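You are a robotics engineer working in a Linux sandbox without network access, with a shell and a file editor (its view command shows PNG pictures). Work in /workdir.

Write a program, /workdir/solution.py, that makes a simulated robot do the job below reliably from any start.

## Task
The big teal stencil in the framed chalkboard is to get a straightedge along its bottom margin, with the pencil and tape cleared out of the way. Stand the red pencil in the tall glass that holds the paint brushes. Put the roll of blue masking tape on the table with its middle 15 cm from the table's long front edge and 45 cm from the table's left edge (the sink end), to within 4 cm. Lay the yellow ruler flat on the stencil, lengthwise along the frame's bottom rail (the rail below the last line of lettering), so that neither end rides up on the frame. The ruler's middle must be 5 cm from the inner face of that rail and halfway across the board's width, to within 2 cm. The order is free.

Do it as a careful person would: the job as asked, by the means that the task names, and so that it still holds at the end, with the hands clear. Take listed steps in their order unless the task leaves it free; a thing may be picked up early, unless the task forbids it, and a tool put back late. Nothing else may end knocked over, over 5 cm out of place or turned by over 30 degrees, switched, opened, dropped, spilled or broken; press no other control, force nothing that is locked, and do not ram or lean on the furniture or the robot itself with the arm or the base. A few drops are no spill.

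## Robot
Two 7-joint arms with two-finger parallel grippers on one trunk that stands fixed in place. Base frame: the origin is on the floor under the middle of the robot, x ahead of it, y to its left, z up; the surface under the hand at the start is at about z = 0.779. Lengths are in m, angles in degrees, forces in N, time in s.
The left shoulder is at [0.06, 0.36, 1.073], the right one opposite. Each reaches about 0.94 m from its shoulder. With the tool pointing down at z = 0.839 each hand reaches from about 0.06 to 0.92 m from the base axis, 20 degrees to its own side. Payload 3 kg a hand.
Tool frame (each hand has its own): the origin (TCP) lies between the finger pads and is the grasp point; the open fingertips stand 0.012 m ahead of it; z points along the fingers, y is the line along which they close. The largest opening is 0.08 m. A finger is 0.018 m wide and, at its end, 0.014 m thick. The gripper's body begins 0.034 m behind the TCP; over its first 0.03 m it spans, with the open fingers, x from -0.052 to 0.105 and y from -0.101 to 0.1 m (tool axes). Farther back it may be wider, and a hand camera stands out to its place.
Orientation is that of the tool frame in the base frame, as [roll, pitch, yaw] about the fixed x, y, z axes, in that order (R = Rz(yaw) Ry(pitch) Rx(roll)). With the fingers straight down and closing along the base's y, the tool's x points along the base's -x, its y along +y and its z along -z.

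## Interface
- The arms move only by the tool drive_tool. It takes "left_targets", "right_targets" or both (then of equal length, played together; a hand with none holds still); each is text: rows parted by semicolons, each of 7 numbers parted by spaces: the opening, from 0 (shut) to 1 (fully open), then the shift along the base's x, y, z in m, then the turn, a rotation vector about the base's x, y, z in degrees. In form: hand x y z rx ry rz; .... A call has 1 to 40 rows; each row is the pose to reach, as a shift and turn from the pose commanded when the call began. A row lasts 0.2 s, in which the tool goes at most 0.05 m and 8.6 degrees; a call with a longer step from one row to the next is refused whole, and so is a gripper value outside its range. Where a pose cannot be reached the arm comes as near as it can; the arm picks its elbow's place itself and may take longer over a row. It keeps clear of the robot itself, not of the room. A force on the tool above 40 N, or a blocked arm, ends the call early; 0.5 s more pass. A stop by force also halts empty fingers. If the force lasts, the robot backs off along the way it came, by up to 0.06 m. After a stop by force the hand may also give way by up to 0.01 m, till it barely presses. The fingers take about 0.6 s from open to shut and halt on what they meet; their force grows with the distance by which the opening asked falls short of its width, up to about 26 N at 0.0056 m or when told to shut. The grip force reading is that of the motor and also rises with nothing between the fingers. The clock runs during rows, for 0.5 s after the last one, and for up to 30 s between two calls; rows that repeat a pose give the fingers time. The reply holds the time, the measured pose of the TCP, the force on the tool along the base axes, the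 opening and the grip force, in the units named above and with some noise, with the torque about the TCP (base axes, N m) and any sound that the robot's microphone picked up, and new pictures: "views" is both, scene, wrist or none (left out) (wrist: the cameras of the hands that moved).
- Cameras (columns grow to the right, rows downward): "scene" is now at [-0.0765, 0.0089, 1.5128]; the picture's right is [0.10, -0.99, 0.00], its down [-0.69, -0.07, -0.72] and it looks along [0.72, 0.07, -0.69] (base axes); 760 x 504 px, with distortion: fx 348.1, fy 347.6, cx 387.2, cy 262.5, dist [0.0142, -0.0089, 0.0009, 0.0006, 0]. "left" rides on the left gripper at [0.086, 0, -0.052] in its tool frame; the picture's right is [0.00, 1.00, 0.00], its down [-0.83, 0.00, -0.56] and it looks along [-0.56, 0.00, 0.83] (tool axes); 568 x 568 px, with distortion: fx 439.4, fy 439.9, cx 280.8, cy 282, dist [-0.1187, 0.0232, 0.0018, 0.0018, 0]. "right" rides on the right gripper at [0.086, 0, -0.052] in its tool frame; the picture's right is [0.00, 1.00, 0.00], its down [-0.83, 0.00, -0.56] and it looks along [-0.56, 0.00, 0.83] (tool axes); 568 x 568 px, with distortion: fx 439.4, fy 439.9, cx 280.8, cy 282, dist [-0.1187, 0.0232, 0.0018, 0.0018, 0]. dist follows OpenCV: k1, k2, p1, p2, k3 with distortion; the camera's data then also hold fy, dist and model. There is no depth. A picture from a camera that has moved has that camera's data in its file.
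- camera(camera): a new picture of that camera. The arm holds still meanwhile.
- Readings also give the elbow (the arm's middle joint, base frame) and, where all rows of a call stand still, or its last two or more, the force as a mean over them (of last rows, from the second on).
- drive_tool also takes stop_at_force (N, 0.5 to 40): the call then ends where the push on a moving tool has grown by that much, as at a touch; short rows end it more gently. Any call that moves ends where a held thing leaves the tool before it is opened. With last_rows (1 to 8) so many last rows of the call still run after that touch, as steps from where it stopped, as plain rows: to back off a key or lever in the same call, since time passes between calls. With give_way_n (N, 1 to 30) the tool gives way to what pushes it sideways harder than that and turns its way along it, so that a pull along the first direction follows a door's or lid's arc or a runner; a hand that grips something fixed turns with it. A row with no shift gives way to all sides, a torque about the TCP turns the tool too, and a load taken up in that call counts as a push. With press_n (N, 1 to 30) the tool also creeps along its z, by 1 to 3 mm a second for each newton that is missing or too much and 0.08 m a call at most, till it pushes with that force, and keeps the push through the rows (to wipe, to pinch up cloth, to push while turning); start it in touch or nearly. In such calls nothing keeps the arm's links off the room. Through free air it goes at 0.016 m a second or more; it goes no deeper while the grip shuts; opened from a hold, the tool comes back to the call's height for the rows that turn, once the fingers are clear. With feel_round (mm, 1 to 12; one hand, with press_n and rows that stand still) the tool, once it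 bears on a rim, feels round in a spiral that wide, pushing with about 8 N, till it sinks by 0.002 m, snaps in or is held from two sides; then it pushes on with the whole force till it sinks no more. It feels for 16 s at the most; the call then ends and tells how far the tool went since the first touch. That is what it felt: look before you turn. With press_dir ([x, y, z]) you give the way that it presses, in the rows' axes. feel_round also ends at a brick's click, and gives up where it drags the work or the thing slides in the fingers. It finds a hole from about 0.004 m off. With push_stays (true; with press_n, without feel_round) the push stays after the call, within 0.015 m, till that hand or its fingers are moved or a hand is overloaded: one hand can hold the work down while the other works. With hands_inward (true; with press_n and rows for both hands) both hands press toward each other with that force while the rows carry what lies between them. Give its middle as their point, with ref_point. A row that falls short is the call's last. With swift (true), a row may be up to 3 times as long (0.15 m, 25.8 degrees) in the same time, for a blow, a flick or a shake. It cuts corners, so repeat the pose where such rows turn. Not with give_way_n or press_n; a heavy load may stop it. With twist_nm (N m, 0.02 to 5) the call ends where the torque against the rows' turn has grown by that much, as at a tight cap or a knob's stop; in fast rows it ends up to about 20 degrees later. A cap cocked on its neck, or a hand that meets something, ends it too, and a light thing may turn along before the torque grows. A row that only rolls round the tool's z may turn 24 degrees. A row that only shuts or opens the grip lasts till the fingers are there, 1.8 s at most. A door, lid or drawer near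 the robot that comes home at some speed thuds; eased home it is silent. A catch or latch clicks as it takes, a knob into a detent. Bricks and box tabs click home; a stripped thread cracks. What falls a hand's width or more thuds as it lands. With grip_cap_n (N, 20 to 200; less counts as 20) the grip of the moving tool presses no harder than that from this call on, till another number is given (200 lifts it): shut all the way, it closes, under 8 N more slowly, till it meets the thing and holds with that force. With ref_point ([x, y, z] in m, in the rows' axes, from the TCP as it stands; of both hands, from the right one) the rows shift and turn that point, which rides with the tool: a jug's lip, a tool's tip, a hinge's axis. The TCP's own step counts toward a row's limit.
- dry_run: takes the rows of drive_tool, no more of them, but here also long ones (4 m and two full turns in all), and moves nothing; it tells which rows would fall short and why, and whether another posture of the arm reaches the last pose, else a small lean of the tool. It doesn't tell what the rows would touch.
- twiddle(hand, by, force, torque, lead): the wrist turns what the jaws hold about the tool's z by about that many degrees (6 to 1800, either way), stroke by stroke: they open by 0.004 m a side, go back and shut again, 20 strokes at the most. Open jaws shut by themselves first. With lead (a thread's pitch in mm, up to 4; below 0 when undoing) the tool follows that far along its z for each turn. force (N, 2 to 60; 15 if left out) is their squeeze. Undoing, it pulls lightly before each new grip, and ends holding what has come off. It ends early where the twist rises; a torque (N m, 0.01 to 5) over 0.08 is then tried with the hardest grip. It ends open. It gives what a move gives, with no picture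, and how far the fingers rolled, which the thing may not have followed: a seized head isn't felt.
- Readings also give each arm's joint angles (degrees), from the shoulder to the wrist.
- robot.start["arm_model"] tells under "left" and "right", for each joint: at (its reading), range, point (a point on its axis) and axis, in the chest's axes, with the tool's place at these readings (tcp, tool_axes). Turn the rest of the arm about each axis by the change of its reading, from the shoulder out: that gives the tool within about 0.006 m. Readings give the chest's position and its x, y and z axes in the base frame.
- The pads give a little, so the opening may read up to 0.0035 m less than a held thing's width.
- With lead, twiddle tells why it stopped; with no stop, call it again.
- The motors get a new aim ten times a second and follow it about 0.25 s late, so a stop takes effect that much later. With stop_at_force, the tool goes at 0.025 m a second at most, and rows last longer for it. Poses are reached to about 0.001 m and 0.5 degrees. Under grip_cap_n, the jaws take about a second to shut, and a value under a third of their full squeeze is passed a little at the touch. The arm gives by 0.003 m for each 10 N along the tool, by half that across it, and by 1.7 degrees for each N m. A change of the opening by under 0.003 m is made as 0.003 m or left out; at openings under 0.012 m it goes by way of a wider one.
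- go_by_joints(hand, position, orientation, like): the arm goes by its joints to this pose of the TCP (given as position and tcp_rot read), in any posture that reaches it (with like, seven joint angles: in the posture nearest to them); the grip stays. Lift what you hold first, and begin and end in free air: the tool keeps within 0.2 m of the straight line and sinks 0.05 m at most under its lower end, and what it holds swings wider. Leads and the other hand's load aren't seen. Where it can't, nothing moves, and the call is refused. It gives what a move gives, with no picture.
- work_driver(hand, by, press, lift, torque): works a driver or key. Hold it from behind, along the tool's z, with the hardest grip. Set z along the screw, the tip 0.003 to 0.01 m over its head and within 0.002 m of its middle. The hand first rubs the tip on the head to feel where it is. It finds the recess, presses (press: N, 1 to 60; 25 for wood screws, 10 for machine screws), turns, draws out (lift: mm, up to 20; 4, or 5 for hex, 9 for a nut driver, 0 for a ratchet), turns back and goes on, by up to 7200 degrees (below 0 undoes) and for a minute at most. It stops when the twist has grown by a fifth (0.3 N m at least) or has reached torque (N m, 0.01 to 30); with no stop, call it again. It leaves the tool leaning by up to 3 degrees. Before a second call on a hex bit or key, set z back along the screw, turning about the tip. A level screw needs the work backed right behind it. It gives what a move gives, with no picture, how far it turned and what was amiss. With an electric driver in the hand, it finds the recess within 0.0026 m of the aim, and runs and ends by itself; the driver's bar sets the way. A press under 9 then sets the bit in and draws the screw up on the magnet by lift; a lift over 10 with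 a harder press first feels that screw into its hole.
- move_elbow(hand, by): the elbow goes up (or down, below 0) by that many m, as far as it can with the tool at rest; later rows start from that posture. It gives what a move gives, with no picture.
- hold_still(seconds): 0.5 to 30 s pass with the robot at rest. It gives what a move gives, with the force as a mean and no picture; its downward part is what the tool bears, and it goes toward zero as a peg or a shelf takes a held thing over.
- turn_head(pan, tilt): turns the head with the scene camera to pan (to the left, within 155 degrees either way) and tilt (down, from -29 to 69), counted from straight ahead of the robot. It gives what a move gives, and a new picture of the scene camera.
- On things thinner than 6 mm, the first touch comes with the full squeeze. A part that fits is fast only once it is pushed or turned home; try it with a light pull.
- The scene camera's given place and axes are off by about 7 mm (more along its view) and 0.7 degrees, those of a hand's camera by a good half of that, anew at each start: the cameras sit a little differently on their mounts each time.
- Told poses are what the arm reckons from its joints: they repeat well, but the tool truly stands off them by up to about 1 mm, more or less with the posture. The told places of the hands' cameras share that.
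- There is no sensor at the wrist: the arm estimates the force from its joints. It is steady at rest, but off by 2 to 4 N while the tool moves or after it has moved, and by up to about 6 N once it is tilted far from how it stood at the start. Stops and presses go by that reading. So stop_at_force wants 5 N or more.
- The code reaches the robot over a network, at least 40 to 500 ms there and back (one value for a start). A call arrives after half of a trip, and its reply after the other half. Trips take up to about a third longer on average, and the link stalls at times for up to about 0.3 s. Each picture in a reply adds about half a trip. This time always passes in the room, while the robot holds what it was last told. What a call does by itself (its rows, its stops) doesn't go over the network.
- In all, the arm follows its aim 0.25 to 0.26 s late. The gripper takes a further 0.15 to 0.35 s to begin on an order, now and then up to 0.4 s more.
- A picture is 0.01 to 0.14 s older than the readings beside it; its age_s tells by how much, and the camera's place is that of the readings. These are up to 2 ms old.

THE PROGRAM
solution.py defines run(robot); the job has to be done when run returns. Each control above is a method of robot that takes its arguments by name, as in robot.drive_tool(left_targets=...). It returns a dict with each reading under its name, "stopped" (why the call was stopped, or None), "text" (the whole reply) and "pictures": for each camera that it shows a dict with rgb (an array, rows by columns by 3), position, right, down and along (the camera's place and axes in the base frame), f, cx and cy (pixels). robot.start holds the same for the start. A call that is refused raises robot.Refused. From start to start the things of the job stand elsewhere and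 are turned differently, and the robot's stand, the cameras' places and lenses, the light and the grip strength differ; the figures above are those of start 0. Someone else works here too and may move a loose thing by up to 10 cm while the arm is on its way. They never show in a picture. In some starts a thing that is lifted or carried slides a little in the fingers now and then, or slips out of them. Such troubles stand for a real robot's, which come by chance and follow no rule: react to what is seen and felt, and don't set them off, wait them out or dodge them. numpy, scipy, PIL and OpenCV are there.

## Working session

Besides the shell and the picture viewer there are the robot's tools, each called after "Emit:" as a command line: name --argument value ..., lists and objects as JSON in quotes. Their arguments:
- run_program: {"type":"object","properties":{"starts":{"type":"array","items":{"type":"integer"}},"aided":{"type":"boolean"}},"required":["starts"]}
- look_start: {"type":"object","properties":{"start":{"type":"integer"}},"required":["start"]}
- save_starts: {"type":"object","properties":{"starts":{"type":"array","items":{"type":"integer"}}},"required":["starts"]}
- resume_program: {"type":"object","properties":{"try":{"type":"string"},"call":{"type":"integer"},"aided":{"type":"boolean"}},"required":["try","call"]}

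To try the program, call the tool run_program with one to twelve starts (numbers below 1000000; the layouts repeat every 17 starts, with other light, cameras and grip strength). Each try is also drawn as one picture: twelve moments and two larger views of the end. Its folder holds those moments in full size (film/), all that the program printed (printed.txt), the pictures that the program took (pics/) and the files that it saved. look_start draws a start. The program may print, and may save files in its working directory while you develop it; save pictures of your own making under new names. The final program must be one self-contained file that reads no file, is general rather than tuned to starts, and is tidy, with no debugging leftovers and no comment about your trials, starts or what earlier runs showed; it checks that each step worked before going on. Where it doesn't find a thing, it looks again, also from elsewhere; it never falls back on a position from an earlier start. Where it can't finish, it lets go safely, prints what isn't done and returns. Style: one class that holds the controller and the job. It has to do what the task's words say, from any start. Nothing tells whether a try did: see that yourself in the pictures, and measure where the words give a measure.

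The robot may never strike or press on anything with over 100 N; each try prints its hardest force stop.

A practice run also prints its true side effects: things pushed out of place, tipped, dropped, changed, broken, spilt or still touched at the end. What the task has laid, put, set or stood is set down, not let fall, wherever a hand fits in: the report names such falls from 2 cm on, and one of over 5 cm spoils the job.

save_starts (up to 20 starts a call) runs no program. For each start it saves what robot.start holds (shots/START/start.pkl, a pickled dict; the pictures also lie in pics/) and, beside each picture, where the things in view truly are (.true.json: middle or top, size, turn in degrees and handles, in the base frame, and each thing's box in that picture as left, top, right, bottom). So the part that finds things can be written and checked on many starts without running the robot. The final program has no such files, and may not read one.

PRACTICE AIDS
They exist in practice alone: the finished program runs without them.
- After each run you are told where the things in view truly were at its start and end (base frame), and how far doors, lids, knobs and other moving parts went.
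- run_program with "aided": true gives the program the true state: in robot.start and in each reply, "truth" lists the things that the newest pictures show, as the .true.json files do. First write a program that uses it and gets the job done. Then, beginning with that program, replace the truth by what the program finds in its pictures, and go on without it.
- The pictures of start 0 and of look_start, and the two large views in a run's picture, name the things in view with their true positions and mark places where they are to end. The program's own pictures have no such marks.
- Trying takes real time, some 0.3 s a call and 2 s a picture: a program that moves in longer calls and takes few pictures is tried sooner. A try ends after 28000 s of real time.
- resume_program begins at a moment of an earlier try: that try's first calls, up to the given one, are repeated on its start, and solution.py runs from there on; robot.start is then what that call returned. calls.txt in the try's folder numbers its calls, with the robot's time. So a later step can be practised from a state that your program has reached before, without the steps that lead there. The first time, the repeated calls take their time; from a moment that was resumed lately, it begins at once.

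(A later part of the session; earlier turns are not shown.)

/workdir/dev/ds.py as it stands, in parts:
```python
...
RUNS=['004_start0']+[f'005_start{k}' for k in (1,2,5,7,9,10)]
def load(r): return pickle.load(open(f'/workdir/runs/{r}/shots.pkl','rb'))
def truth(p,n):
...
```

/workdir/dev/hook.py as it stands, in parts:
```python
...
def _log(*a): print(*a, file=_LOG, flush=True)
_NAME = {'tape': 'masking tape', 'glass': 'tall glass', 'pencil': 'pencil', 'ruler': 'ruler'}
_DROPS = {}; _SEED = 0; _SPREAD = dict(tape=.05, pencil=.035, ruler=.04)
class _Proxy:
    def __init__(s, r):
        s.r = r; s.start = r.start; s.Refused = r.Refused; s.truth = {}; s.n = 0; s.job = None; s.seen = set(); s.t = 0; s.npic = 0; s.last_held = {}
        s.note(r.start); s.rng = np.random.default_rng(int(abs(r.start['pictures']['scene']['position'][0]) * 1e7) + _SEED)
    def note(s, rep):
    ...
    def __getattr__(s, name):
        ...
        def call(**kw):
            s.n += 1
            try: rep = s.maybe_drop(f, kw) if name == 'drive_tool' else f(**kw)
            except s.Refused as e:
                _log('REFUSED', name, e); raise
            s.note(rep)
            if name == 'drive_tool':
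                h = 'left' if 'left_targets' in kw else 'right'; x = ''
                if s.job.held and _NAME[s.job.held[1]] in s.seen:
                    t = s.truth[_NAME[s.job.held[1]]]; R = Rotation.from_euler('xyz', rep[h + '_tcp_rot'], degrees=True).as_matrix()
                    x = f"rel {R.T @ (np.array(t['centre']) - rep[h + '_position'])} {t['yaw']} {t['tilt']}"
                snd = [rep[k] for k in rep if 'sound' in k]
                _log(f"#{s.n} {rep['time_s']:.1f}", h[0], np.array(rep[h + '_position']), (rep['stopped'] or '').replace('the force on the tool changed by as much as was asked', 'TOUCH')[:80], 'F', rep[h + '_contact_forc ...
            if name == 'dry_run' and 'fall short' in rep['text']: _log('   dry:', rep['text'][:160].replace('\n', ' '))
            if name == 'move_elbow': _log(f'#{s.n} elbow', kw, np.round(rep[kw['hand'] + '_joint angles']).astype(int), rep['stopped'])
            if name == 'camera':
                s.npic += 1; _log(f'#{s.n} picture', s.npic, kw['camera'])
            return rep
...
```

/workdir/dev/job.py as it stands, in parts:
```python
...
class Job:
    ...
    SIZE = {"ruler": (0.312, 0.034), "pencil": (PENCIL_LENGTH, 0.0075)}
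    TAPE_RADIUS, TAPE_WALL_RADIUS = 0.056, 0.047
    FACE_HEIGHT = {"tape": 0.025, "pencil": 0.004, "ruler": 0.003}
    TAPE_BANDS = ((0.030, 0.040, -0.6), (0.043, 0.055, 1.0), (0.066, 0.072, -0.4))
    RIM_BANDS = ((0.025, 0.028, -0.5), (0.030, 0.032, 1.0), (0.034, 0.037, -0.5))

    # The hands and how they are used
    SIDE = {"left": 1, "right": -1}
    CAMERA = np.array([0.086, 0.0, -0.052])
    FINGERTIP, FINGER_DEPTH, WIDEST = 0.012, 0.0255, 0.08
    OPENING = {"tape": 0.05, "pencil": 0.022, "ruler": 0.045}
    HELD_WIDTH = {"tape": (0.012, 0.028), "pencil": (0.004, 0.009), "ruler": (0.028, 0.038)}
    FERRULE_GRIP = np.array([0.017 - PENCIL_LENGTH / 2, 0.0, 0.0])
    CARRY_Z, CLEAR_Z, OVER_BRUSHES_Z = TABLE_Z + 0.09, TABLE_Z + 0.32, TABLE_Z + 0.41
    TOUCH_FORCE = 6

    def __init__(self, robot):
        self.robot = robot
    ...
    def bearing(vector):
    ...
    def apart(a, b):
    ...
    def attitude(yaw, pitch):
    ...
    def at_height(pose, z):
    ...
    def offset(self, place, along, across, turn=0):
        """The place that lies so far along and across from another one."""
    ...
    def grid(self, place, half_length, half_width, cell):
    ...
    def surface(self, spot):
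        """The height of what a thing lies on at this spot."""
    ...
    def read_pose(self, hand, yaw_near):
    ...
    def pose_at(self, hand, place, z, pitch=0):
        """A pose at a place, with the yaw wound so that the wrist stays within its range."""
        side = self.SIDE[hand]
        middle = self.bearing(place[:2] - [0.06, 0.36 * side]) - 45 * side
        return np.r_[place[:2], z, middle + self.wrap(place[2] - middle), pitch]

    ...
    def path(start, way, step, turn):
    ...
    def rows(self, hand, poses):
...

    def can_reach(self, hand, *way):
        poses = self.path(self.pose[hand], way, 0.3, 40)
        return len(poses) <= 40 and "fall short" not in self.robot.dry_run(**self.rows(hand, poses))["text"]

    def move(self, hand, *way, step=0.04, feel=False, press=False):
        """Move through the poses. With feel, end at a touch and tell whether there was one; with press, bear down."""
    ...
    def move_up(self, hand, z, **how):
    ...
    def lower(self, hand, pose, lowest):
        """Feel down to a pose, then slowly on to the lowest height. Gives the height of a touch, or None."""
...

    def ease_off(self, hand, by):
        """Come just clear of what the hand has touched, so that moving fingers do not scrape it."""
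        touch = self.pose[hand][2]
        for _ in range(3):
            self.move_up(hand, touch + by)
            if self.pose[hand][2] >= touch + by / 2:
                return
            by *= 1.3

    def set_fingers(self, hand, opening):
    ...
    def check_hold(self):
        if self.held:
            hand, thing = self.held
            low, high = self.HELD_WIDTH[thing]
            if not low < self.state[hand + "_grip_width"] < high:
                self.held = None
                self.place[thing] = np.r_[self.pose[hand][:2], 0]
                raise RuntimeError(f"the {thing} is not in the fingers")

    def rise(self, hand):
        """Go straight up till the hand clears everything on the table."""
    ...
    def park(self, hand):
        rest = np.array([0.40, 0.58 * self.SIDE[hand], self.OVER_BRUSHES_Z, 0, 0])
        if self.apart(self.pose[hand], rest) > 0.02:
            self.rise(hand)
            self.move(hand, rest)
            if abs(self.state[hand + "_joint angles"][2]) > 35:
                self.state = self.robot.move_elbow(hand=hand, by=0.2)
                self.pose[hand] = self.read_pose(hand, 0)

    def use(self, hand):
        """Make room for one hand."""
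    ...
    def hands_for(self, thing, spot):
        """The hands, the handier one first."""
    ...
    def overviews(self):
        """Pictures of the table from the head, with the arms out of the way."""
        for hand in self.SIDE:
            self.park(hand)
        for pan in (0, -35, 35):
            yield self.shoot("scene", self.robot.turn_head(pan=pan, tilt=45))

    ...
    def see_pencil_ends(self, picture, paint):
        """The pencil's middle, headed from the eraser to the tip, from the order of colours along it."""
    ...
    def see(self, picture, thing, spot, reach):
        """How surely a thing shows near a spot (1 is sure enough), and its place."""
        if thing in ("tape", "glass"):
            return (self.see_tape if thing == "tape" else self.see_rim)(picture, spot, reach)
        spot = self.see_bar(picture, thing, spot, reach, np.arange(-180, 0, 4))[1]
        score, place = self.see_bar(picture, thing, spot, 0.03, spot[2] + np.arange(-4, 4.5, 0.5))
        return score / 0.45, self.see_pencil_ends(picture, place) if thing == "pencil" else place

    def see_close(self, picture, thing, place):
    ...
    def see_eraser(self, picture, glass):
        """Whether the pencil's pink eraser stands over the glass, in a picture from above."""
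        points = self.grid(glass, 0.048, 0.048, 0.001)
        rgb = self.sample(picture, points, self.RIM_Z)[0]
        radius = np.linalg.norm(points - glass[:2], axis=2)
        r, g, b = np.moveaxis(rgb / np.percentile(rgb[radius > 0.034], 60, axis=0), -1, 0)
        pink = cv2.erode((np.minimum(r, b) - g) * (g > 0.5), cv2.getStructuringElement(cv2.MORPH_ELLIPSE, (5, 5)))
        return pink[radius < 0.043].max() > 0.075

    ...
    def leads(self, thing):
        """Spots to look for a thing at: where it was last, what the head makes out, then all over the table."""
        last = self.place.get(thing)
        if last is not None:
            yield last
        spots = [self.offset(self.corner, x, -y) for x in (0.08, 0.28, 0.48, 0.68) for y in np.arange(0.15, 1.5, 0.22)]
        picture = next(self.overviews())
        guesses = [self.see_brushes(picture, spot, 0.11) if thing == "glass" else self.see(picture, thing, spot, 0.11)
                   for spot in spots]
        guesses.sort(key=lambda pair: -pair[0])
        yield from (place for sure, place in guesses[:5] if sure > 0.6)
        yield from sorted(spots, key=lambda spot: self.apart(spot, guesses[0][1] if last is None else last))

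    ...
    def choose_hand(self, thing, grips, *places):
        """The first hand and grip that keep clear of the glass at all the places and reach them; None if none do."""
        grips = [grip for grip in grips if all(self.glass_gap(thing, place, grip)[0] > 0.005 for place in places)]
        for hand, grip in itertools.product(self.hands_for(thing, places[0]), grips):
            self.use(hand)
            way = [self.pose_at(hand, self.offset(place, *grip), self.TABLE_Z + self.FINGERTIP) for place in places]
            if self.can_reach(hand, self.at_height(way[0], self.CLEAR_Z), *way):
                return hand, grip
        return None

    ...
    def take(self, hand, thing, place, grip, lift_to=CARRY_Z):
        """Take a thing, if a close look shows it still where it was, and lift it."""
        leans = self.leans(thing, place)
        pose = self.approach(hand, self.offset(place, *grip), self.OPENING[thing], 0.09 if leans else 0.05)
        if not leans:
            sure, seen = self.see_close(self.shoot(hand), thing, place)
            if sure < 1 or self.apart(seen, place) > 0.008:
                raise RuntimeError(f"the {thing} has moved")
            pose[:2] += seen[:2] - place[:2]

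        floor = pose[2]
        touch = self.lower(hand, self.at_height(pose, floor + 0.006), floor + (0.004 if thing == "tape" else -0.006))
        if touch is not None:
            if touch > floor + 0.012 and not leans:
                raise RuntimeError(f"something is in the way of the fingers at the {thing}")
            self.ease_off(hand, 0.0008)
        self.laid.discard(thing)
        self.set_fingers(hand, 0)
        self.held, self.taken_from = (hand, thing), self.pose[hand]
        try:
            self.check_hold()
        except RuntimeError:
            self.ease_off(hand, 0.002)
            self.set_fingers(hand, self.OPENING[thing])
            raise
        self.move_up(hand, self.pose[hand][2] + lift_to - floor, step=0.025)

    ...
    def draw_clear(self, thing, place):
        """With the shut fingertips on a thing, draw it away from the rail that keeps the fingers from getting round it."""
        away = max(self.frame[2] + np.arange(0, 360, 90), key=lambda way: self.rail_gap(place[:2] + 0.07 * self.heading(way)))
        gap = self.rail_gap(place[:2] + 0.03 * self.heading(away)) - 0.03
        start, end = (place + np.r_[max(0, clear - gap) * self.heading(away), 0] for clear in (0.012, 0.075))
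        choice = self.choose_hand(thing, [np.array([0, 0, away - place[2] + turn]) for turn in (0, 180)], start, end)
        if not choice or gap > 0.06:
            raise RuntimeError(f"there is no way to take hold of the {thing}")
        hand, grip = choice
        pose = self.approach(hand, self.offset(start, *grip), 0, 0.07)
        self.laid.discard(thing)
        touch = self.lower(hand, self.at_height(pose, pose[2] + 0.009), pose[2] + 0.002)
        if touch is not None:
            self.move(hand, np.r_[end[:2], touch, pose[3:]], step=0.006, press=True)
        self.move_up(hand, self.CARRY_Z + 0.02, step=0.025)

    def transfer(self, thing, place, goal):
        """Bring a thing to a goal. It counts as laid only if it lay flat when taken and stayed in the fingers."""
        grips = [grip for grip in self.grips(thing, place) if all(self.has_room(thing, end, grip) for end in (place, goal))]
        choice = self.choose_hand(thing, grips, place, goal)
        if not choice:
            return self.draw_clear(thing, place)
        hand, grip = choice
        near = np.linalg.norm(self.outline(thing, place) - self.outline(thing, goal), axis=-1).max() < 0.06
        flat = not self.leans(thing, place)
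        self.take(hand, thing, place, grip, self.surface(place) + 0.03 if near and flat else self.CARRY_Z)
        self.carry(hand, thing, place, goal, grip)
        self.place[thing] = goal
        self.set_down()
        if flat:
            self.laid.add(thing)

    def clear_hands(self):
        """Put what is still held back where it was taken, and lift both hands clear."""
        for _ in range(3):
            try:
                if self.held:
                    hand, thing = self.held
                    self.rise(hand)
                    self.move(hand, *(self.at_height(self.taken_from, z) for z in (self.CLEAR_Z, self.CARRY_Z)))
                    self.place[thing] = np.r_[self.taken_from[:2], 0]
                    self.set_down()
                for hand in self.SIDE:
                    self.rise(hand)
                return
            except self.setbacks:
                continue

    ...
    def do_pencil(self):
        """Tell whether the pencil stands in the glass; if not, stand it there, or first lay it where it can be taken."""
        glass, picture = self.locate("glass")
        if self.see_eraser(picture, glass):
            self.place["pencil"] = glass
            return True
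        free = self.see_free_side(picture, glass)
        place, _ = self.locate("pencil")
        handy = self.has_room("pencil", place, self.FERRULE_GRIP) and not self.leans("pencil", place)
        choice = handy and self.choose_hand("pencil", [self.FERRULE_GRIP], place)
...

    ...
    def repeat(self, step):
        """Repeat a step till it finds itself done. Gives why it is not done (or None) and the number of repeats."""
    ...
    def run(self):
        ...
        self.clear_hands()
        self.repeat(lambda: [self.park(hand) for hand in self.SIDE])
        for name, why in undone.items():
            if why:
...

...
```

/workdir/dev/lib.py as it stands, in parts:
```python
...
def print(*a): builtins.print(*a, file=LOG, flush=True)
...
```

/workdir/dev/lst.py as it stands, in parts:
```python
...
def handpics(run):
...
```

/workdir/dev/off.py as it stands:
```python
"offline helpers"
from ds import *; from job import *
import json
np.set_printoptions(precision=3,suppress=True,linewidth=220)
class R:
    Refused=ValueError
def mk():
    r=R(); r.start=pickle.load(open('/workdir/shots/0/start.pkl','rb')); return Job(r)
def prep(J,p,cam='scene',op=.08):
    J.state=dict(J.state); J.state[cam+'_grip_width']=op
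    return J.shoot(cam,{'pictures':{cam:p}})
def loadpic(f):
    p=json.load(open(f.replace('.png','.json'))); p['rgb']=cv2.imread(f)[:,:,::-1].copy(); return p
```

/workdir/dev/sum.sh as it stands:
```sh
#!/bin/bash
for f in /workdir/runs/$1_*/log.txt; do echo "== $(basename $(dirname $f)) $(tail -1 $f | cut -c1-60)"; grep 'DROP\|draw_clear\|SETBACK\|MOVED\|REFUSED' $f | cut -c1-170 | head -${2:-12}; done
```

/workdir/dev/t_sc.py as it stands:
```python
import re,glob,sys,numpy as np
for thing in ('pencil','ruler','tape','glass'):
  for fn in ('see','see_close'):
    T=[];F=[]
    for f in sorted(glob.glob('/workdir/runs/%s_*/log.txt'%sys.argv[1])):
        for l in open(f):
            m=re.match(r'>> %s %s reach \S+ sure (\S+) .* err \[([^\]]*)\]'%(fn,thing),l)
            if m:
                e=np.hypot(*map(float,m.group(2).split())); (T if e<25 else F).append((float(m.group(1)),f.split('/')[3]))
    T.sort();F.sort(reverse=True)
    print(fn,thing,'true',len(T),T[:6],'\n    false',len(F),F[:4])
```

```bash
cd /workdir; python dev/t_sc.py '01[01]' | cut -c1-220; cat dev/t_close.py | head -30; cat dev/ds.py
```

```text
see pencil true 41 [(2.17, '010_start4'), (2.18, '010_start12'), (2.18, '010_start13'), (2.18, '011_start4'), (2.2, '010_start14'), (2.2, '011_start14')] 
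    false 81 [(1.4, '011_start4'), (1.39, '011_start4'), (1.39, '011_start4'), (1.38, '011_start4')]
see_close pencil true 20 [(1.79, '011_start8'), (1.82, '010_start8'), (1.85, '010_start12'), (2.29, '010_start9'), (2.29, '011_start12'), (2.45, '010_start3')] 
    false 0 []
see ruler true 240 [(1.41, '011_start6'), (1.48, '011_start4'), (1.53, '010_start6'), (1.57, '010_start13'), (1.6, '010_start13'), (1.62, '011_start8')] 
    false 0 []
see_close ruler true 51 [(0.02, '010_start15'), (0.19, '010_start15'), (0.26, '010_start15'), (2.18, '011_start10'), (2.37, '011_start6'), (3.07, '010_start13')] 
    false 6 [(3.35, '010_start15'), (3.28, '010_start1'), (3.08, '010_start3'), (3.05, '011_start4')]
see tape true 146 [(2.47, '011_start6'), (2.53, '011_start12'), (2.72, '011_start6'), (2.74, '010_start15'), (2.78, '011_start14'), (2.84, '011_start12')] 
    false 0 []
see_close tape true 36 [(0.66, '010_start9'), (1.58, '010_start13'), (1.65, '010_start13'), (1.76, '011_start6'), (1.78, '010_start4'), (1.79, '010_start14')] 
    false 19 [(1.0, '010_start15'), (1.0, '010_start15'), (0.99, '010_start15'), (0.99, '010_start15')]
see glass true 155 [(1.78, '010_start12'), (1.86, '010_start12'), (2.0, '010_start12'), (2.07, '010_start16'), (2.09, '011_start12'), (2.16, '010_start6')] 
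    false 0 []
see_close glass true 0 [] 
    false 0 []
from off import *; from lst import *
import re
J=mk()
for run in ['009_start0','009_start1','009_start5','009_start7']:
    E=pickle.load(open(f'/workdir/runs/{run}/end.pkl','rb')); J.mount=E['mount']; J.frame=E['frame']; J.half_width=E['half']
    P=handpics(run); L=open(f'/workdir/runs/{run}/log.txt').read().split('\n'); far={}; w=.08
    for l in L:
        m=re.search(r' w ([\d.]+) ',l)
        if m: w=float(m[1])
        m=re.match(r'#\d+ picture (\d+) (\w+)',l)
        if m: n,cam=int(m[1]),m[2]
        m=re.match(r'>> see (\w+) reach ([\d.]+) sure ([\d.]+) \[(.*?)\] err \[(.*?)\]',l)
        if not m or n>64: continue
        thing,reach=m[1],float(m[2]); old=np.array(m[4].split(),float); true=old[:2]-np.array(m[5].split(),float)/1000
        pic=prep(J,loadpic(P[n-1]),cam,w)
        if reach>.05:
            far[thing]=old
            if run=='009_start1' and 12<n<50 and thing=='glass': continue
            s,p=J.see(pic,thing,old,reach)
        else: s,p=J.see_close(pic,thing,far[thing])
        print(run,n,thing,reach,'old',m[3],m[5],'new %.2f'%s,np.round((p[:2]-true)*1000,1),p[2])
import pickle, glob
RUNS=['004_start0']+[f'005_start{k}' for k in (1,2,5,7,9,10)]
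def load(r): return pickle.load(open(f'/workdir/runs/{r}/shots.pkl','rb'))
def truth(p,n):
    return [t for t in (p.get('truth') or []) if t['name']==n]
```

```bash
cd /workdir/dev; cat > t_j4.py <<'E'
import re,glob,sys,numpy as np
for f in sorted(glob.glob('/workdir/runs/%s_*/log.txt'%sys.argv[1])):
    out=[]
    for l in open(f):
        m=re.match(r'#(\d+) \S+ ([lr]) \[([^\]]*)\].* w [\d.]+ \[([^\]]*)\]',l)
        if m:
            q=np.array(m[4].split(),int)
            if q[3]<56: out.append(f'#{m[1]}{m[2]} j4={q[3]} {np.round(np.array(m[3].split(),float),2)}')
    print(f.split('/')[3],len(out),'; '.join(out[:5]))
E
python t_j4.py 010
```

```text
010_start1 3 #28l j4=54 [ 0.6  -0.04  1.17]; #78r j4=43 [ 0.7  -0.04  1.1 ]; #81r j4=38 [ 0.69 -0.12  1.1 ]
010_start11 4 #27l j4=44 [ 0.67 -0.02  1.1 ]; #59l j4=46 [0.69 0.02 1.1 ]; #62l j4=54 [ 0.7  -0.03  1.1 ]; #175l j4=49 [ 0.66 -0.1   1.1 ]
010_start12 4 #27l j4=53 [0.68 0.02 1.1 ]; #54l j4=28 [ 0.71 -0.05  1.1 ]; #139l j4=47 [ 0.65 -0.05  1.1 ]; #151l j4=46 [ 0.65 -0.05  1.1 ]
010_start13 3 #27l j4=48 [0.68 0.01 1.1 ]; #72l j4=45 [0.69 0.03 1.1 ]; #186l j4=46 [ 0.65 -0.05  1.1 ]
010_start14 3 #54l j4=43 [ 0.7  -0.05  1.1 ]; #137l j4=45 [ 0.65 -0.05  1.1 ]; #150l j4=43 [ 0.65 -0.05  1.1 ]
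010_start15 43 #8r j4=35 [ 0.67 -0.07  1.1 ]; #19l j4=42 [ 0.6  -0.13  1.1 ]; #88l j4=51 [0.66 0.08 1.1 ]; #96l j4=55 [0.65 0.08 1.1 ]; #104l j4=54 [0.65 0.08 1.1 ]
010_start16 3 #60l j4=46 [0.69 0.02 1.1 ]; #63l j4=53 [ 0.7  -0.03  1.1 ]; #143l j4=47 [ 0.66 -0.1   1.1 ]
010_start3 3 #60l j4=44 [0.69 0.02 1.1 ]; #63l j4=54 [ 0.7  -0.03  1.1 ]; #166l j4=47 [ 0.66 -0.1   1.1 ]
010_start4 5 #27l j4=52 [ 0.66 -0.02  1.1 ]; #54l j4=29 [ 0.69 -0.08  1.1 ]; #58l j4=41 [0.69 0.02 1.1 ]; #61l j4=54 [ 0.7  -0.03  1.1 ]; #136l j4=49 [ 0.66 -0.1   1.1 ]
010_start6 3 #54l j4=48 [ 0.7  -0.05  1.1 ]; #149l j4=47 [ 0.65 -0.05  1.1 ]; #161l j4=45 [ 0.65 -0.05  1.1 ]
010_start8 5 #5r j4=44 [ 0.69 -0.17  1.1 ]; #16l j4=49 [0.69 0.11 1.1 ]; #20l j4=52 [ 0.62 -0.08  1.1 ]; #28l j4=31 [ 0.63 -0.05  1.17]; #85r j4=39 [ 0.69 -0.12  1.1 ]
010_start9 24 #10r j4=48 [ 0.71 -0.07  1.1 ]; #18l j4=43 [0.71 0.04 1.1 ]; #23l j4=44 [ 0.64 -0.13  1.1 ]; #33l j4=46 [ 0.63 -0.1   1.17]; #66l j4=52 [0.75 0.07 1.1 ]
```

```bash
cd /workdir/dev; cp job.py job_v3.py; python - <<'E'
s=open('job.py').read()
def rep(a,b):
    global s
    assert s.count(a)==1,(s.count(a),a)
    s=s.replace(a,b)
rep('''    CAMERA = np.array([0.086, 0.0, -0.052])
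''','''    SHOULDER, REST = np.array([0.06, 0.36, 1.073]), np.array([0.40, 0.58])
    REST_JOINTS = {"left": [-6, -30, -21, 129, -11, 80, -23], "right": [6, -30, 21, 129, 11, 80, 23]}
    WRIST_BACK, WRIST_OUT, BENT_ARM = 0.207, 0.088, 0.705
    CAMERA = np.array([0.086, 0.0, -0.052])
''')
rep('''middle = self.bearing(place[:2] - [0.06, 0.36 * side]) - 45 * side''','''middle = self.bearing(place[:2] - self.SHOULDER[:2] * [1, side]) - 45 * side''')
rep('''    def can_reach(self, hand, *way):
        poses = self.path(self.pose[hand], way, 0.3, 40)
        return len(poses) <= 40 and "fall short" not in self.robot.dry_run(**self.rows(hand, poses))["text"]
''','''    def stays_bent(self, hand, *way):
        """Whether the elbow stays bent at the poses and on rising from them. A straight arm can lock."""
        for pose in way:
            tcp = np.r_[pose[:2], max(pose[2], self.CLEAR_Z)]
            x, y, z = self.attitude(*pose[3:]).inv().apply(self.SHOULDER * [1, self.SIDE[hand], 1] - tcp)
            if np.hypot(np.hypot(x, y) - self.WRIST_OUT, z + self.WRIST_BACK) > self.BENT_ARM:
                return False
        return True

    def can_reach(self, hand, *way):
        poses = self.path(self.pose[hand], way, 0.3, 40)
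        if len(poses) > 40 or not self.stays_bent(hand, *way):
            return False
        return "fall short" not in self.robot.dry_run(**self.rows(hand, poses))["text"]
''')
rep('''    def ease_off(self, hand, by):
        """Come just clear of what the hand has touched, so that moving fingers do not scrape it."""
        touch = self.pose[hand][2]
        for _ in range(3):
            self.move_up(hand, touch + by)
            if self.pose[hand][2] >= touch + by / 2:
                return
            by *= 1.3
''','''    def ease_off(self, hand, by):
        """Come just clear of what the hand has touched, so that moving fingers do not scrape it."""
        touch = self.pose[hand][2]
        for _ in range(5):
            self.move_up(hand, self.pose[hand][2] + by)
            if self.pose[hand][2] > touch + 0.6 * by:
                return
''')
rep('''        rest = np.array([0.40, 0.58 * self.SIDE[hand], self.OVER_BRUSHES_Z, 0, 0])
        if self.apart(self.pose[hand], rest) > 0.02:
            self.rise(hand)
            self.move(hand, rest)
            if abs(self.state[hand + "_joint angles"][2]) > 35:
                self.state = self.robot.move_elbow(hand=hand, by=0.2)
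                self.pose[hand] = self.read_pose(hand, 0)
''','''        """Bring a hand to its rest, by the joints if the arm cannot go straight there or arrives twisted."""
        rest = np.r_[self.REST * [1, self.SIDE[hand]], self.OVER_BRUSHES_Z, 0, 0]
        if self.apart(self.pose[hand], rest) < 0.02:
            return
        self.rise(hand)
        if self.can_reach(hand, rest):
            self.move(hand, rest)
            if abs(self.state[hand + "_joint angles"][2]) < 45:
                return
        self.state = self.robot.go_by_joints(hand=hand, position=rest[:3].tolist(), orientation=[180, 0, 180],
                                             like=self.REST_JOINTS[hand])
        self.pose[hand] = self.read_pose(hand, 0)
''')
rep('''        return score / 0.45, self.see_pencil_ends(picture, place) if thing == "pencil" else place
''','''        return (score / 0.45, place) if thing == "ruler" else (score / 0.72, self.see_pencil_ends(picture, place))
''')
rep('if sure > 0.6)','if sure > 0.4)')
rep('''        points = self.grid(glass, 0.048, 0.048, 0.001)''','''        points = self.grid(glass, 0.06, 0.06, 0.001)''')
rep('pink[radius < 0.043]','pink[radius < 0.055]')
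rep('''        for hand, grip in itertools.product(self.hands_for(thing, places[0]), grips):
            self.use(hand)
            way = [self.pose_at(hand, self.offset(place, *grip), self.TABLE_Z + self.FINGERTIP) for place in places]
            if self.can_reach(hand, self.at_height(way[0], self.CLEAR_Z), *way):
                return hand, grip
''','''        for grip, hand in itertools.product(grips, self.hands_for(thing, places[0])):
            way = [self.pose_at(hand, self.offset(place, *grip), self.TABLE_Z + self.FINGERTIP) for place in places]
            if self.stays_bent(hand, *way):
                self.use(hand)
                if self.can_reach(hand, self.at_height(way[0], self.CLEAR_Z), *way):
                    return hand, grip
''')
rep('self.ease_off(hand, 0.0008)','self.ease_off(hand, 0.0004)')
rep('''        touch = self.lower(hand, self.at_height(pose, pose[2] + 0.009), pose[2] + 0.002)
        if touch is not None:
''','''        touch = self.lower(hand, self.at_height(pose, pose[2] + 0.009), pose[2] - 0.003)
        if touch is not None and touch > pose[2] + 0.002:
''')
rep('self.surface(place) + 0.03 if near and flat','self.surface(place) + 0.052 if near and flat')
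rep('''        """Put what is still held back where it was taken, and lift both hands clear."""''','''        """Put what is still held back where it was taken, and bring both hands to rest."""''')
rep('''                for hand in self.SIDE:
                    self.rise(hand)
                return
''','''                for hand in sorted(self.SIDE, key=lambda hand: self.pose[hand][2]):
                    self.park(hand)
                return
''')
rep('''        self.repeat(lambda: [self.park(hand) for hand in self.SIDE])
''','')
open('job.py','w').write(s)
E
cat > t_er.py <<'E'
from off import *; from lst import *
import re,glob,os
J=mk(); import inspect
src=inspect.getsource(Job.see_eraser).replace('> 0.075',''); import textwrap; exec(textwrap.dedent(src)); 
for d in sorted(glob.glob('/workdir/runs/01[01]_*')):
    run=os.path.basename(d); E=pickle.load(open(d+'/end.pkl','rb')); J.mount=E['mount']
    P=handpics(run); out=[]; ins=False
    for l in open(d+'/log.txt'):
        m=re.match(r'#\d+ picture (\d+) (\w+)',l)
        if m: n,cam=int(m[1]),m[2]
        if l.startswith('>> lower 0.94'): ins=True
        m=re.match(r'>> see glass reach 0.25 sure ([\d.]+) \[(.*?)\]',l)
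        if m and n<=len(P) and n<60 and float(m[1])>1:
            out.append(('+' if ins else '-')+'%.3f'%see_eraser(J,prep(J,loadpic(P[n-1]),cam),np.array(m[2].split(),float)))
    print(run,*out[:9])
E
python t_er.py; grep -h ' r \[ *0\.40[0-9]* \+-0\.5[78][0-9]* \+1\.1[89]' ../runs/010_start*/log.txt | sed 's/.*w 0.0[0-9]* //' | sort | uniq -c | sort -rn | head -30 | awk '{printf "%s | ", $0}'
```

```text
010_start1 -0.010 -0.012 +0.104 +0.100
010_start11 -0.038 -0.021 -0.021 -0.020 +0.107 +0.118
010_start12 -0.011 -0.025 -0.024 +0.079 +0.086
010_start13 -0.012 -0.009 -0.008 +0.079 +0.093 +0.084
010_start14 -0.020 -0.046 -0.048 +0.134 +0.124
010_start15 -0.019 -0.010 -0.017 +0.119
010_start16 -0.013 -0.013 -0.013 +0.116 +0.110
010_start3 -0.008 -0.011 -0.015 +0.090 +0.085
010_start4 -0.000 -0.021 -0.024 +0.115 +0.099
010_start6 -0.002 -0.015 -0.017 +0.122 +0.123
010_start8 -0.006 -0.006 -0.006 +0.123 +0.122
010_start9 -0.024 -0.023 -0.026 +0.129 +0.121
011_start0 -0.037 -0.048 -0.049
011_start10 -0.041 -0.013 -0.016 +0.138 +0.143
011_start12 -0.011 -0.023 -0.030 +0.141 +0.154 +0.144
011_start14 -0.036 -0.044 -0.049 +0.138 +0.136 +0.132
011_start2 -0.018 -0.009 -0.005 +0.140 +0.141 +0.143
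011_start4 -0.007 -0.034 -0.015 +0.054 +0.066 +0.045 +0.057 +0.061 +0.053
011_start6 -0.009 -0.020 -0.015 +0.118 +0.124
011_start8 -0.008 -0.006 -0.002 +0.125 +0.124
      2 [ -3 -31 -24 129 -12  80 -22]  |       2 [ -2 -31 -25 129 -12  80 -21]  |       2 [  4 -33 -29 129 -15  81 -19]  |       2 [  2 -32 -28 129 -15  81 -19]  |       1 [-33 -28   0 129   0  79 -33]  |       1 [-26 -28  -6 129  -3  79 -30]  |       1 [-14 -29 -15 130  -8  79 -25]  |       1 [-12 -29 -17 129  -8  79 -25]  |       1 [ 18 -38 -38 128 -23  84 -11]  |       1 [ 12 -36 -35 128 -19  82 -15]  |       1 [ 10 -35 -33 128 -18  82 -16]  |       1 [ -8 -30 -20 129 -10  80 -24]  |       1 [ -7 -30 -21 129 -10  80 -23]  |       1 [ -6 -30 -21 129 -11  80 -23]  |       1 [ -5 -30 -22 129 -11  80 -22]  |       1 [ -2 -32 -25 129 -12  80 -21]  |       1 [ -2 -31 -24 129 -12  80 -21]  |       1 [ -1 -32 -25 129 -13  80 -21]  |       1 [  9 -34 -32 129 -18  82 -17]  |       1 [  9 -34 -32 128 -18  82 -17]  |       1 [  7 -34 -32 128 -17  82 -17]  |       1 [  5 -33 -30 129 -16  82 -18]  |       1 [  4 -33 -28 129 -15  81 -19]  |       1 [  3 -32 -28 129 -15  81 -19]  |       1 [  2 -32 -27 129 -14  81 -20]  |       1 [  2 -32 -27 129 -14  80 -19]  |       1 [  0 -32 -26 129 -13  80 -20]  | 
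```

```bash
cd /workdir/dev; sed -i "s#/workdir/runs/01\[01\]_\*#/workdir/runs/00[89]_*#; s#E=pickle.load(open(d+'/end.pkl','rb')); J.mount=E\['mount'\]#J.mount=pickle.load(open(d+'/end.pkl','rb'))['mount'] if os.path.exists(d+'/end.pkl') else {}#; s#out\[:9\]#out[:30]#" t_er.py; python t_er.py; cat > t_er2.py <<'E'
from off import *
import inspect,textwrap
J=mk(); exec(textwrap.dedent(inspect.getsource(Job.see_eraser).replace('> 0.075','')))
for r in RUNS:
    out=[]
    S=load(r)
    for k,p in (S.items() if isinstance(S,dict) else enumerate(S)):
        if isinstance(p,tuple): p=p[-1]
        t=truth(p,'tall glass')
        if not t: continue
        c=np.array(t[0]['centre'])
        if np.linalg.norm(np.array(p['position'][:2])-c[:2])<.06:
            pic=prep(J,p,'right'); s,g=J.see(pic,'glass',c,.05); out.append('%.3f'%see_eraser(J,pic,g))
    print(r,out)
E
python t_er2.py
```

```text
008_start0 -nan -nan -nan +nan
009_start0 -0.044 -0.047 +0.087 +0.089
009_start1 -0.018 -0.012 -0.007 -0.013 -0.014 -0.011 -0.012 -0.013 -0.009 -0.012 -0.011 -0.007 -0.013 -0.012 -0.010 -0.012 -0.012 -0.009 -0.012 -0.010 -0.010 -0.011 -0.010 -0.008
009_start5 -0.021 -0.018 +0.119 +0.140
009_start7 -0.019 -0.007 +0.151 +0.156
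004_start0 ['0.053', '0.107']
005_start1 ['0.011', '0.006']
005_start2 ['0.025', '0.112']
005_start5 ['0.020', '0.123']
005_start7 ['0.016', '0.140']
005_start9 ['0.013', '0.106']
005_start10 ['0.016', '0.137']<string>:6: RuntimeWarning: invalid value encountered in divide
```

```bash
cd /workdir/dev; python - <<'E'
s=open('job.py').read()
def rep(a,b):
    global s
    assert s.count(a)==1,(s.count(a),a)
    s=s.replace(a,b)
rep('''REST_JOINTS = {"left": [-6, -30, -21, 129, -11, 80, -23], "right": [6, -30, 21, 129, 11, 80, 23]}''','REST_JOINTS = [-6, -30, -21, 129, -11, 80, -23]')
rep('like=self.REST_JOINTS[hand]','like=self.REST_JOINTS')
rep('.max() > 0.075','.max() > 0.03')
rep('''        if self.see_eraser(picture, glass):
''','''        if self.apart(self.place["pencil"], glass) < 0.15 and self.see_eraser(picture, glass):
''')
rep('''            self.held = None
            self.set_fingers(hand, 0.016)
''','''            self.held, self.place["pencil"] = None, glass
            self.set_fingers(hand, 0.016)
''')
open('job.py','w').write(s)
h=open('hook.py').read()
h=h.replace("if name == 'move_elbow': _log(f'#{s.n} elbow', kw,","if name == 'go_by_joints': _log(f'#{s.n} JOINTS', kw['hand'], rep[kw['hand'] + '_position'], rep[kw['hand'] + '_tcp_rot'],")
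open('hook.py','w').write(h)
E
cat build.sh; ./build.sh; sed -n 150,165p ../runs/011_start0/calls.txt | cut -c1-150; grep -n ' 149\.\| 150\.' ../runs/011_start0/calls.txt | cut -c1-120
```

```text
#!/bin/bash
# build.sh "dict(tape=1)" seed
cd /workdir; cat dev/job.py dev/hook.py | sed "s/^_DROPS = {}; _SEED = 0/_DROPS = ${1:-dict()}; _SEED = ${2:-0}/" > solution.py; python -c "import solution" && rm -f log.txt && echo built
built
150 153.6 s dry_run
151 153.7 s dry_run
152 153.8 s dry_run
153 154.5 s drive_tool
154 154.6 s dry_run
155 154.7 s dry_run
156 154.7 s dry_run
157 154.8 s dry_run
158 155.6 s drive_tool
159 155.7 s dry_run
160 155.7 s dry_run
161 155.8 s dry_run
162 155.9 s dry_run
163 156.8 s drive_tool
164 156.9 s dry_run
165 157.0 s dry_run
133:133 149.3 s drive_tool
134:134 149.4 s dry_run
135:135 149.5 s dry_run
136:136 149.5 s dry_run
137:137 149.6 s dry_run
138:138 150.6 s drive_tool
139:139 150.6 s dry_run
140:140 150.7 s dry_run
141:141 150.8 s dry_run
142:142 150.8 s dry_run
```

```bash
cd /workdir/dev; sed -i "s/int(abs(r.start\['pictures'\]\['scene'\]\['position'\]\[0\]) \* 1e7)/int(abs(r.start['left_position'][0] + r.start['right_position'][1]) * 1e7)/" hook.py; ./build.sh "dict(pencil=1)" 1
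```

```text
built
```

Emit:
resume_program --try "011_start0" --call 133 --aided true

```text
start 0: the program ran to its end; ended at 1915 s after 1225 calls; force stops 5, the hardest at 81 N; side effects: none; picture: runs/012_start0/film.png
truly, at the start (base frame, m): pencil middle [0.731, -0.12, 0.792], turned -70.0 degrees; tall glass middle [0.413, -0.467, 0.854], turned -14.0 degrees; masking tape middle [0.75, 0.07, 0.801], turned -90.0 degrees; wooden table leaf top [0.46, -0.08, 0.779], turned -90.0 degrees; ruler middle [0.435, -0.083, 0.78], turned -85.0 degrees; screen transfer middle [0.803, -0.05, 0.789], its own corners [[0.656, 0.179, 0.789], [0.656, -0.278, 0.789], [0.95, -0.278, 0.789], [0.95, 0.179, 0.789]], 99% lying open; art brush middle [0.43, -0.454, 0.905], turned 36.0 degrees; art brush middle [0.415, -0.445, 0.905], turned 84.0 degrees; art brush middle [0.434, -0.466, 0.905], turned 4.0 degrees; art brush middle [0.403, -0.45, 0.903], turned 81.0 degrees
truly, at the end (base frame, m): pencil middle [0.748, -0.105, 0.792], turned -90.0 degrees; tall glass middle [0.413, -0.467, 0.854], turned -14.0 degrees; masking tape middle [0.459, 0.298, 0.791], turned -76.0 degrees; wooden table leaf top [0.46, -0.08, 0.779], turned -90.0 degrees; ruler middle [0.71, -0.052, 0.79], turned -90.0 degrees; screen transfer middle [0.804, -0.05, 0.789], its own corners [[0.658, 0.179, 0.789], [0.657, -0.278, 0.789], [0.951, -0.278, 0.789], [0.952, 0.179, 0.789]], 100% lying open; art brush middle [0.434, -0.466, 0.905], turned 4.0 degrees; art brush middle [0.43, -0.454, 0.905], turned 36.0 degrees; art brush middle [0.403, -0.45, 0.903], turned 81.0 degrees; art brush middle [0.415, -0.445, 0.905], turned 84.0 degrees
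Not done: the pencil does not stand in the glass, as it did not end where it should.
```

```bash
cd /workdir; dev/sum.sh 012 10; grep -n 'JOINTS' runs/012_start0/log.txt | head; grep -n 'choose_hand' runs/012_start0/log.txt | head -14; grep -n 'limit' runs/012_start0/log.txt | cut -c1-200
```

```text
== 012_start0 END 1914.8 real 4788 pictures 155
DROP pencil at 0.010 -> inward 0.003 across -0.157 z 0.828 -79.0 72 # 101
SETBACK do_pencil RuntimeError('the pencil is not in the fingers') t 275.2
>> draw_clear pencil
   MOVED pencil [0.663, -0.209, 0.828] -> [0.675, -0.208, 0.809] -83.0 29 t 317.4
>> draw_clear pencil
   MOVED pencil [0.675, -0.207, 0.809] -> [0.684, -0.206, 0.809] -85.0 167 t 337.2
>> draw_clear pencil
SETBACK do_pencil RuntimeError('the pencil is not in the fingers') t 366.9
SETBACK do_pencil RuntimeError('the pencil is not in the fingers') t 396.1
SETBACK do_pencil RuntimeError('the pencil is not in the fingers') t 428.9
2:#2 JOINTS right [0.3997, -0.5803, 1.189] [179.9, 0.0, -179.9] [ -7 -30 -21 129 -10  80 -23] None
209:#194 JOINTS right [0.4, -0.5795, 1.1894] [-179.9, 0.0, -179.8] [ -6 -30 -21 129 -11  80 -23] None
374:#336 JOINTS right [0.4005, -0.5802, 1.1882] [179.9, 0.0, -179.9] [ -7 -30 -21 129 -10  80 -23] None
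401:#362 JOINTS right [0.4004, -0.5792, 1.1888] [-179.9, 0.0, 179.9] [ -7 -30 -21 129 -10  80 -23] None
768:#665 JOINTS right [0.3999, -0.5797, 1.1893] [179.9, 0.0, -179.9] [ -7 -30 -21 129 -10  80 -23] None
1085:#949 JOINTS right [0.4002, -0.5796, 1.1885] [-179.8, -0.1, -179.8] [ -6 -30 -21 129 -11  80 -23] None
1383:#1196 JOINTS right [0.3999, -0.58, 1.1891] [-180.0, 0.2, 180.0] [ -7 -30 -21 129 -10  80 -23] None
45:>> choose_hand ('left', array([-0.   , -0.047,  0.   ]))
79:>> choose_hand ('right', array([-0.069,  0.   ,  0.   ]))
108:>> choose_hand None
109:>> choose_hand ('right', array([ 0. ,  0. , 78.5]))
130:>> choose_hand None
131:>> choose_hand ('right', array([ 0.,  0., 79.]))
150:>> choose_hand None
151:>> choose_hand ('right', array([ 0. ,  0. , 79.5]))
170:>> choose_hand ('right', array([0.06, 0.  , 0.  ]))
195:>> choose_hand ('right', array([0.06, 0.  , 0.  ]))
220:>> choose_hand ('right', array([0.06, 0.  , 0.  ]))
245:>> choose_hand ('right', array([0.06, 0.  , 0.  ]))
270:>> choose_hand None
271:>> choose_hand ('right', array([ 0. ,  0. , 84.5]))
253:#234 455.1 r [ 0.6969 -0.2666  0.8022] stopped in row 1 (right hand): the force on the tool passed its limit at 81 N (t F [0.6, 0.6, -0.8] w 0.0193 [ 27  40 -20 105  20  37  77] 
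431:#385 677.8 r [ 0.7485 -0.1007  0.8073] stopped in row 1 (right hand): the force on the tool passed its limit at 40 N (t F [2.4, -0.9, 1.2] w 0.0 [ 25  53  -6  78   6  50 110] 
1054:#923 1488.7 r [ 0.7455 -0.1051  0.8081] stopped in row 1 (right hand): the force on the tool passed its limit at 40 N (t F [-1.1, -0.3, -3.5] w 0.0 [ 34  53 -18  79  19  50  98] 
1080:#944 1517.5 r [ 0.7462 -0.1047  0.8071] stopped in row 1 (right hand): the force on the tool passed its limit at 40 N (t F [-0.4, -1.0, 4.3] w 0.0058 [ 44  58 -32  78  33  54  90] 
1109:#969 1552.9 r [ 0.7481 -0.1014  0.804 ] stopped in row 7 (right hand): the force on the tool passed its limit at 40 N (t F [0.5, 0.5, -1.0] w 0.0061 [ 26  53  -6  78   7  50 107] rel [-0.0036  0.
```

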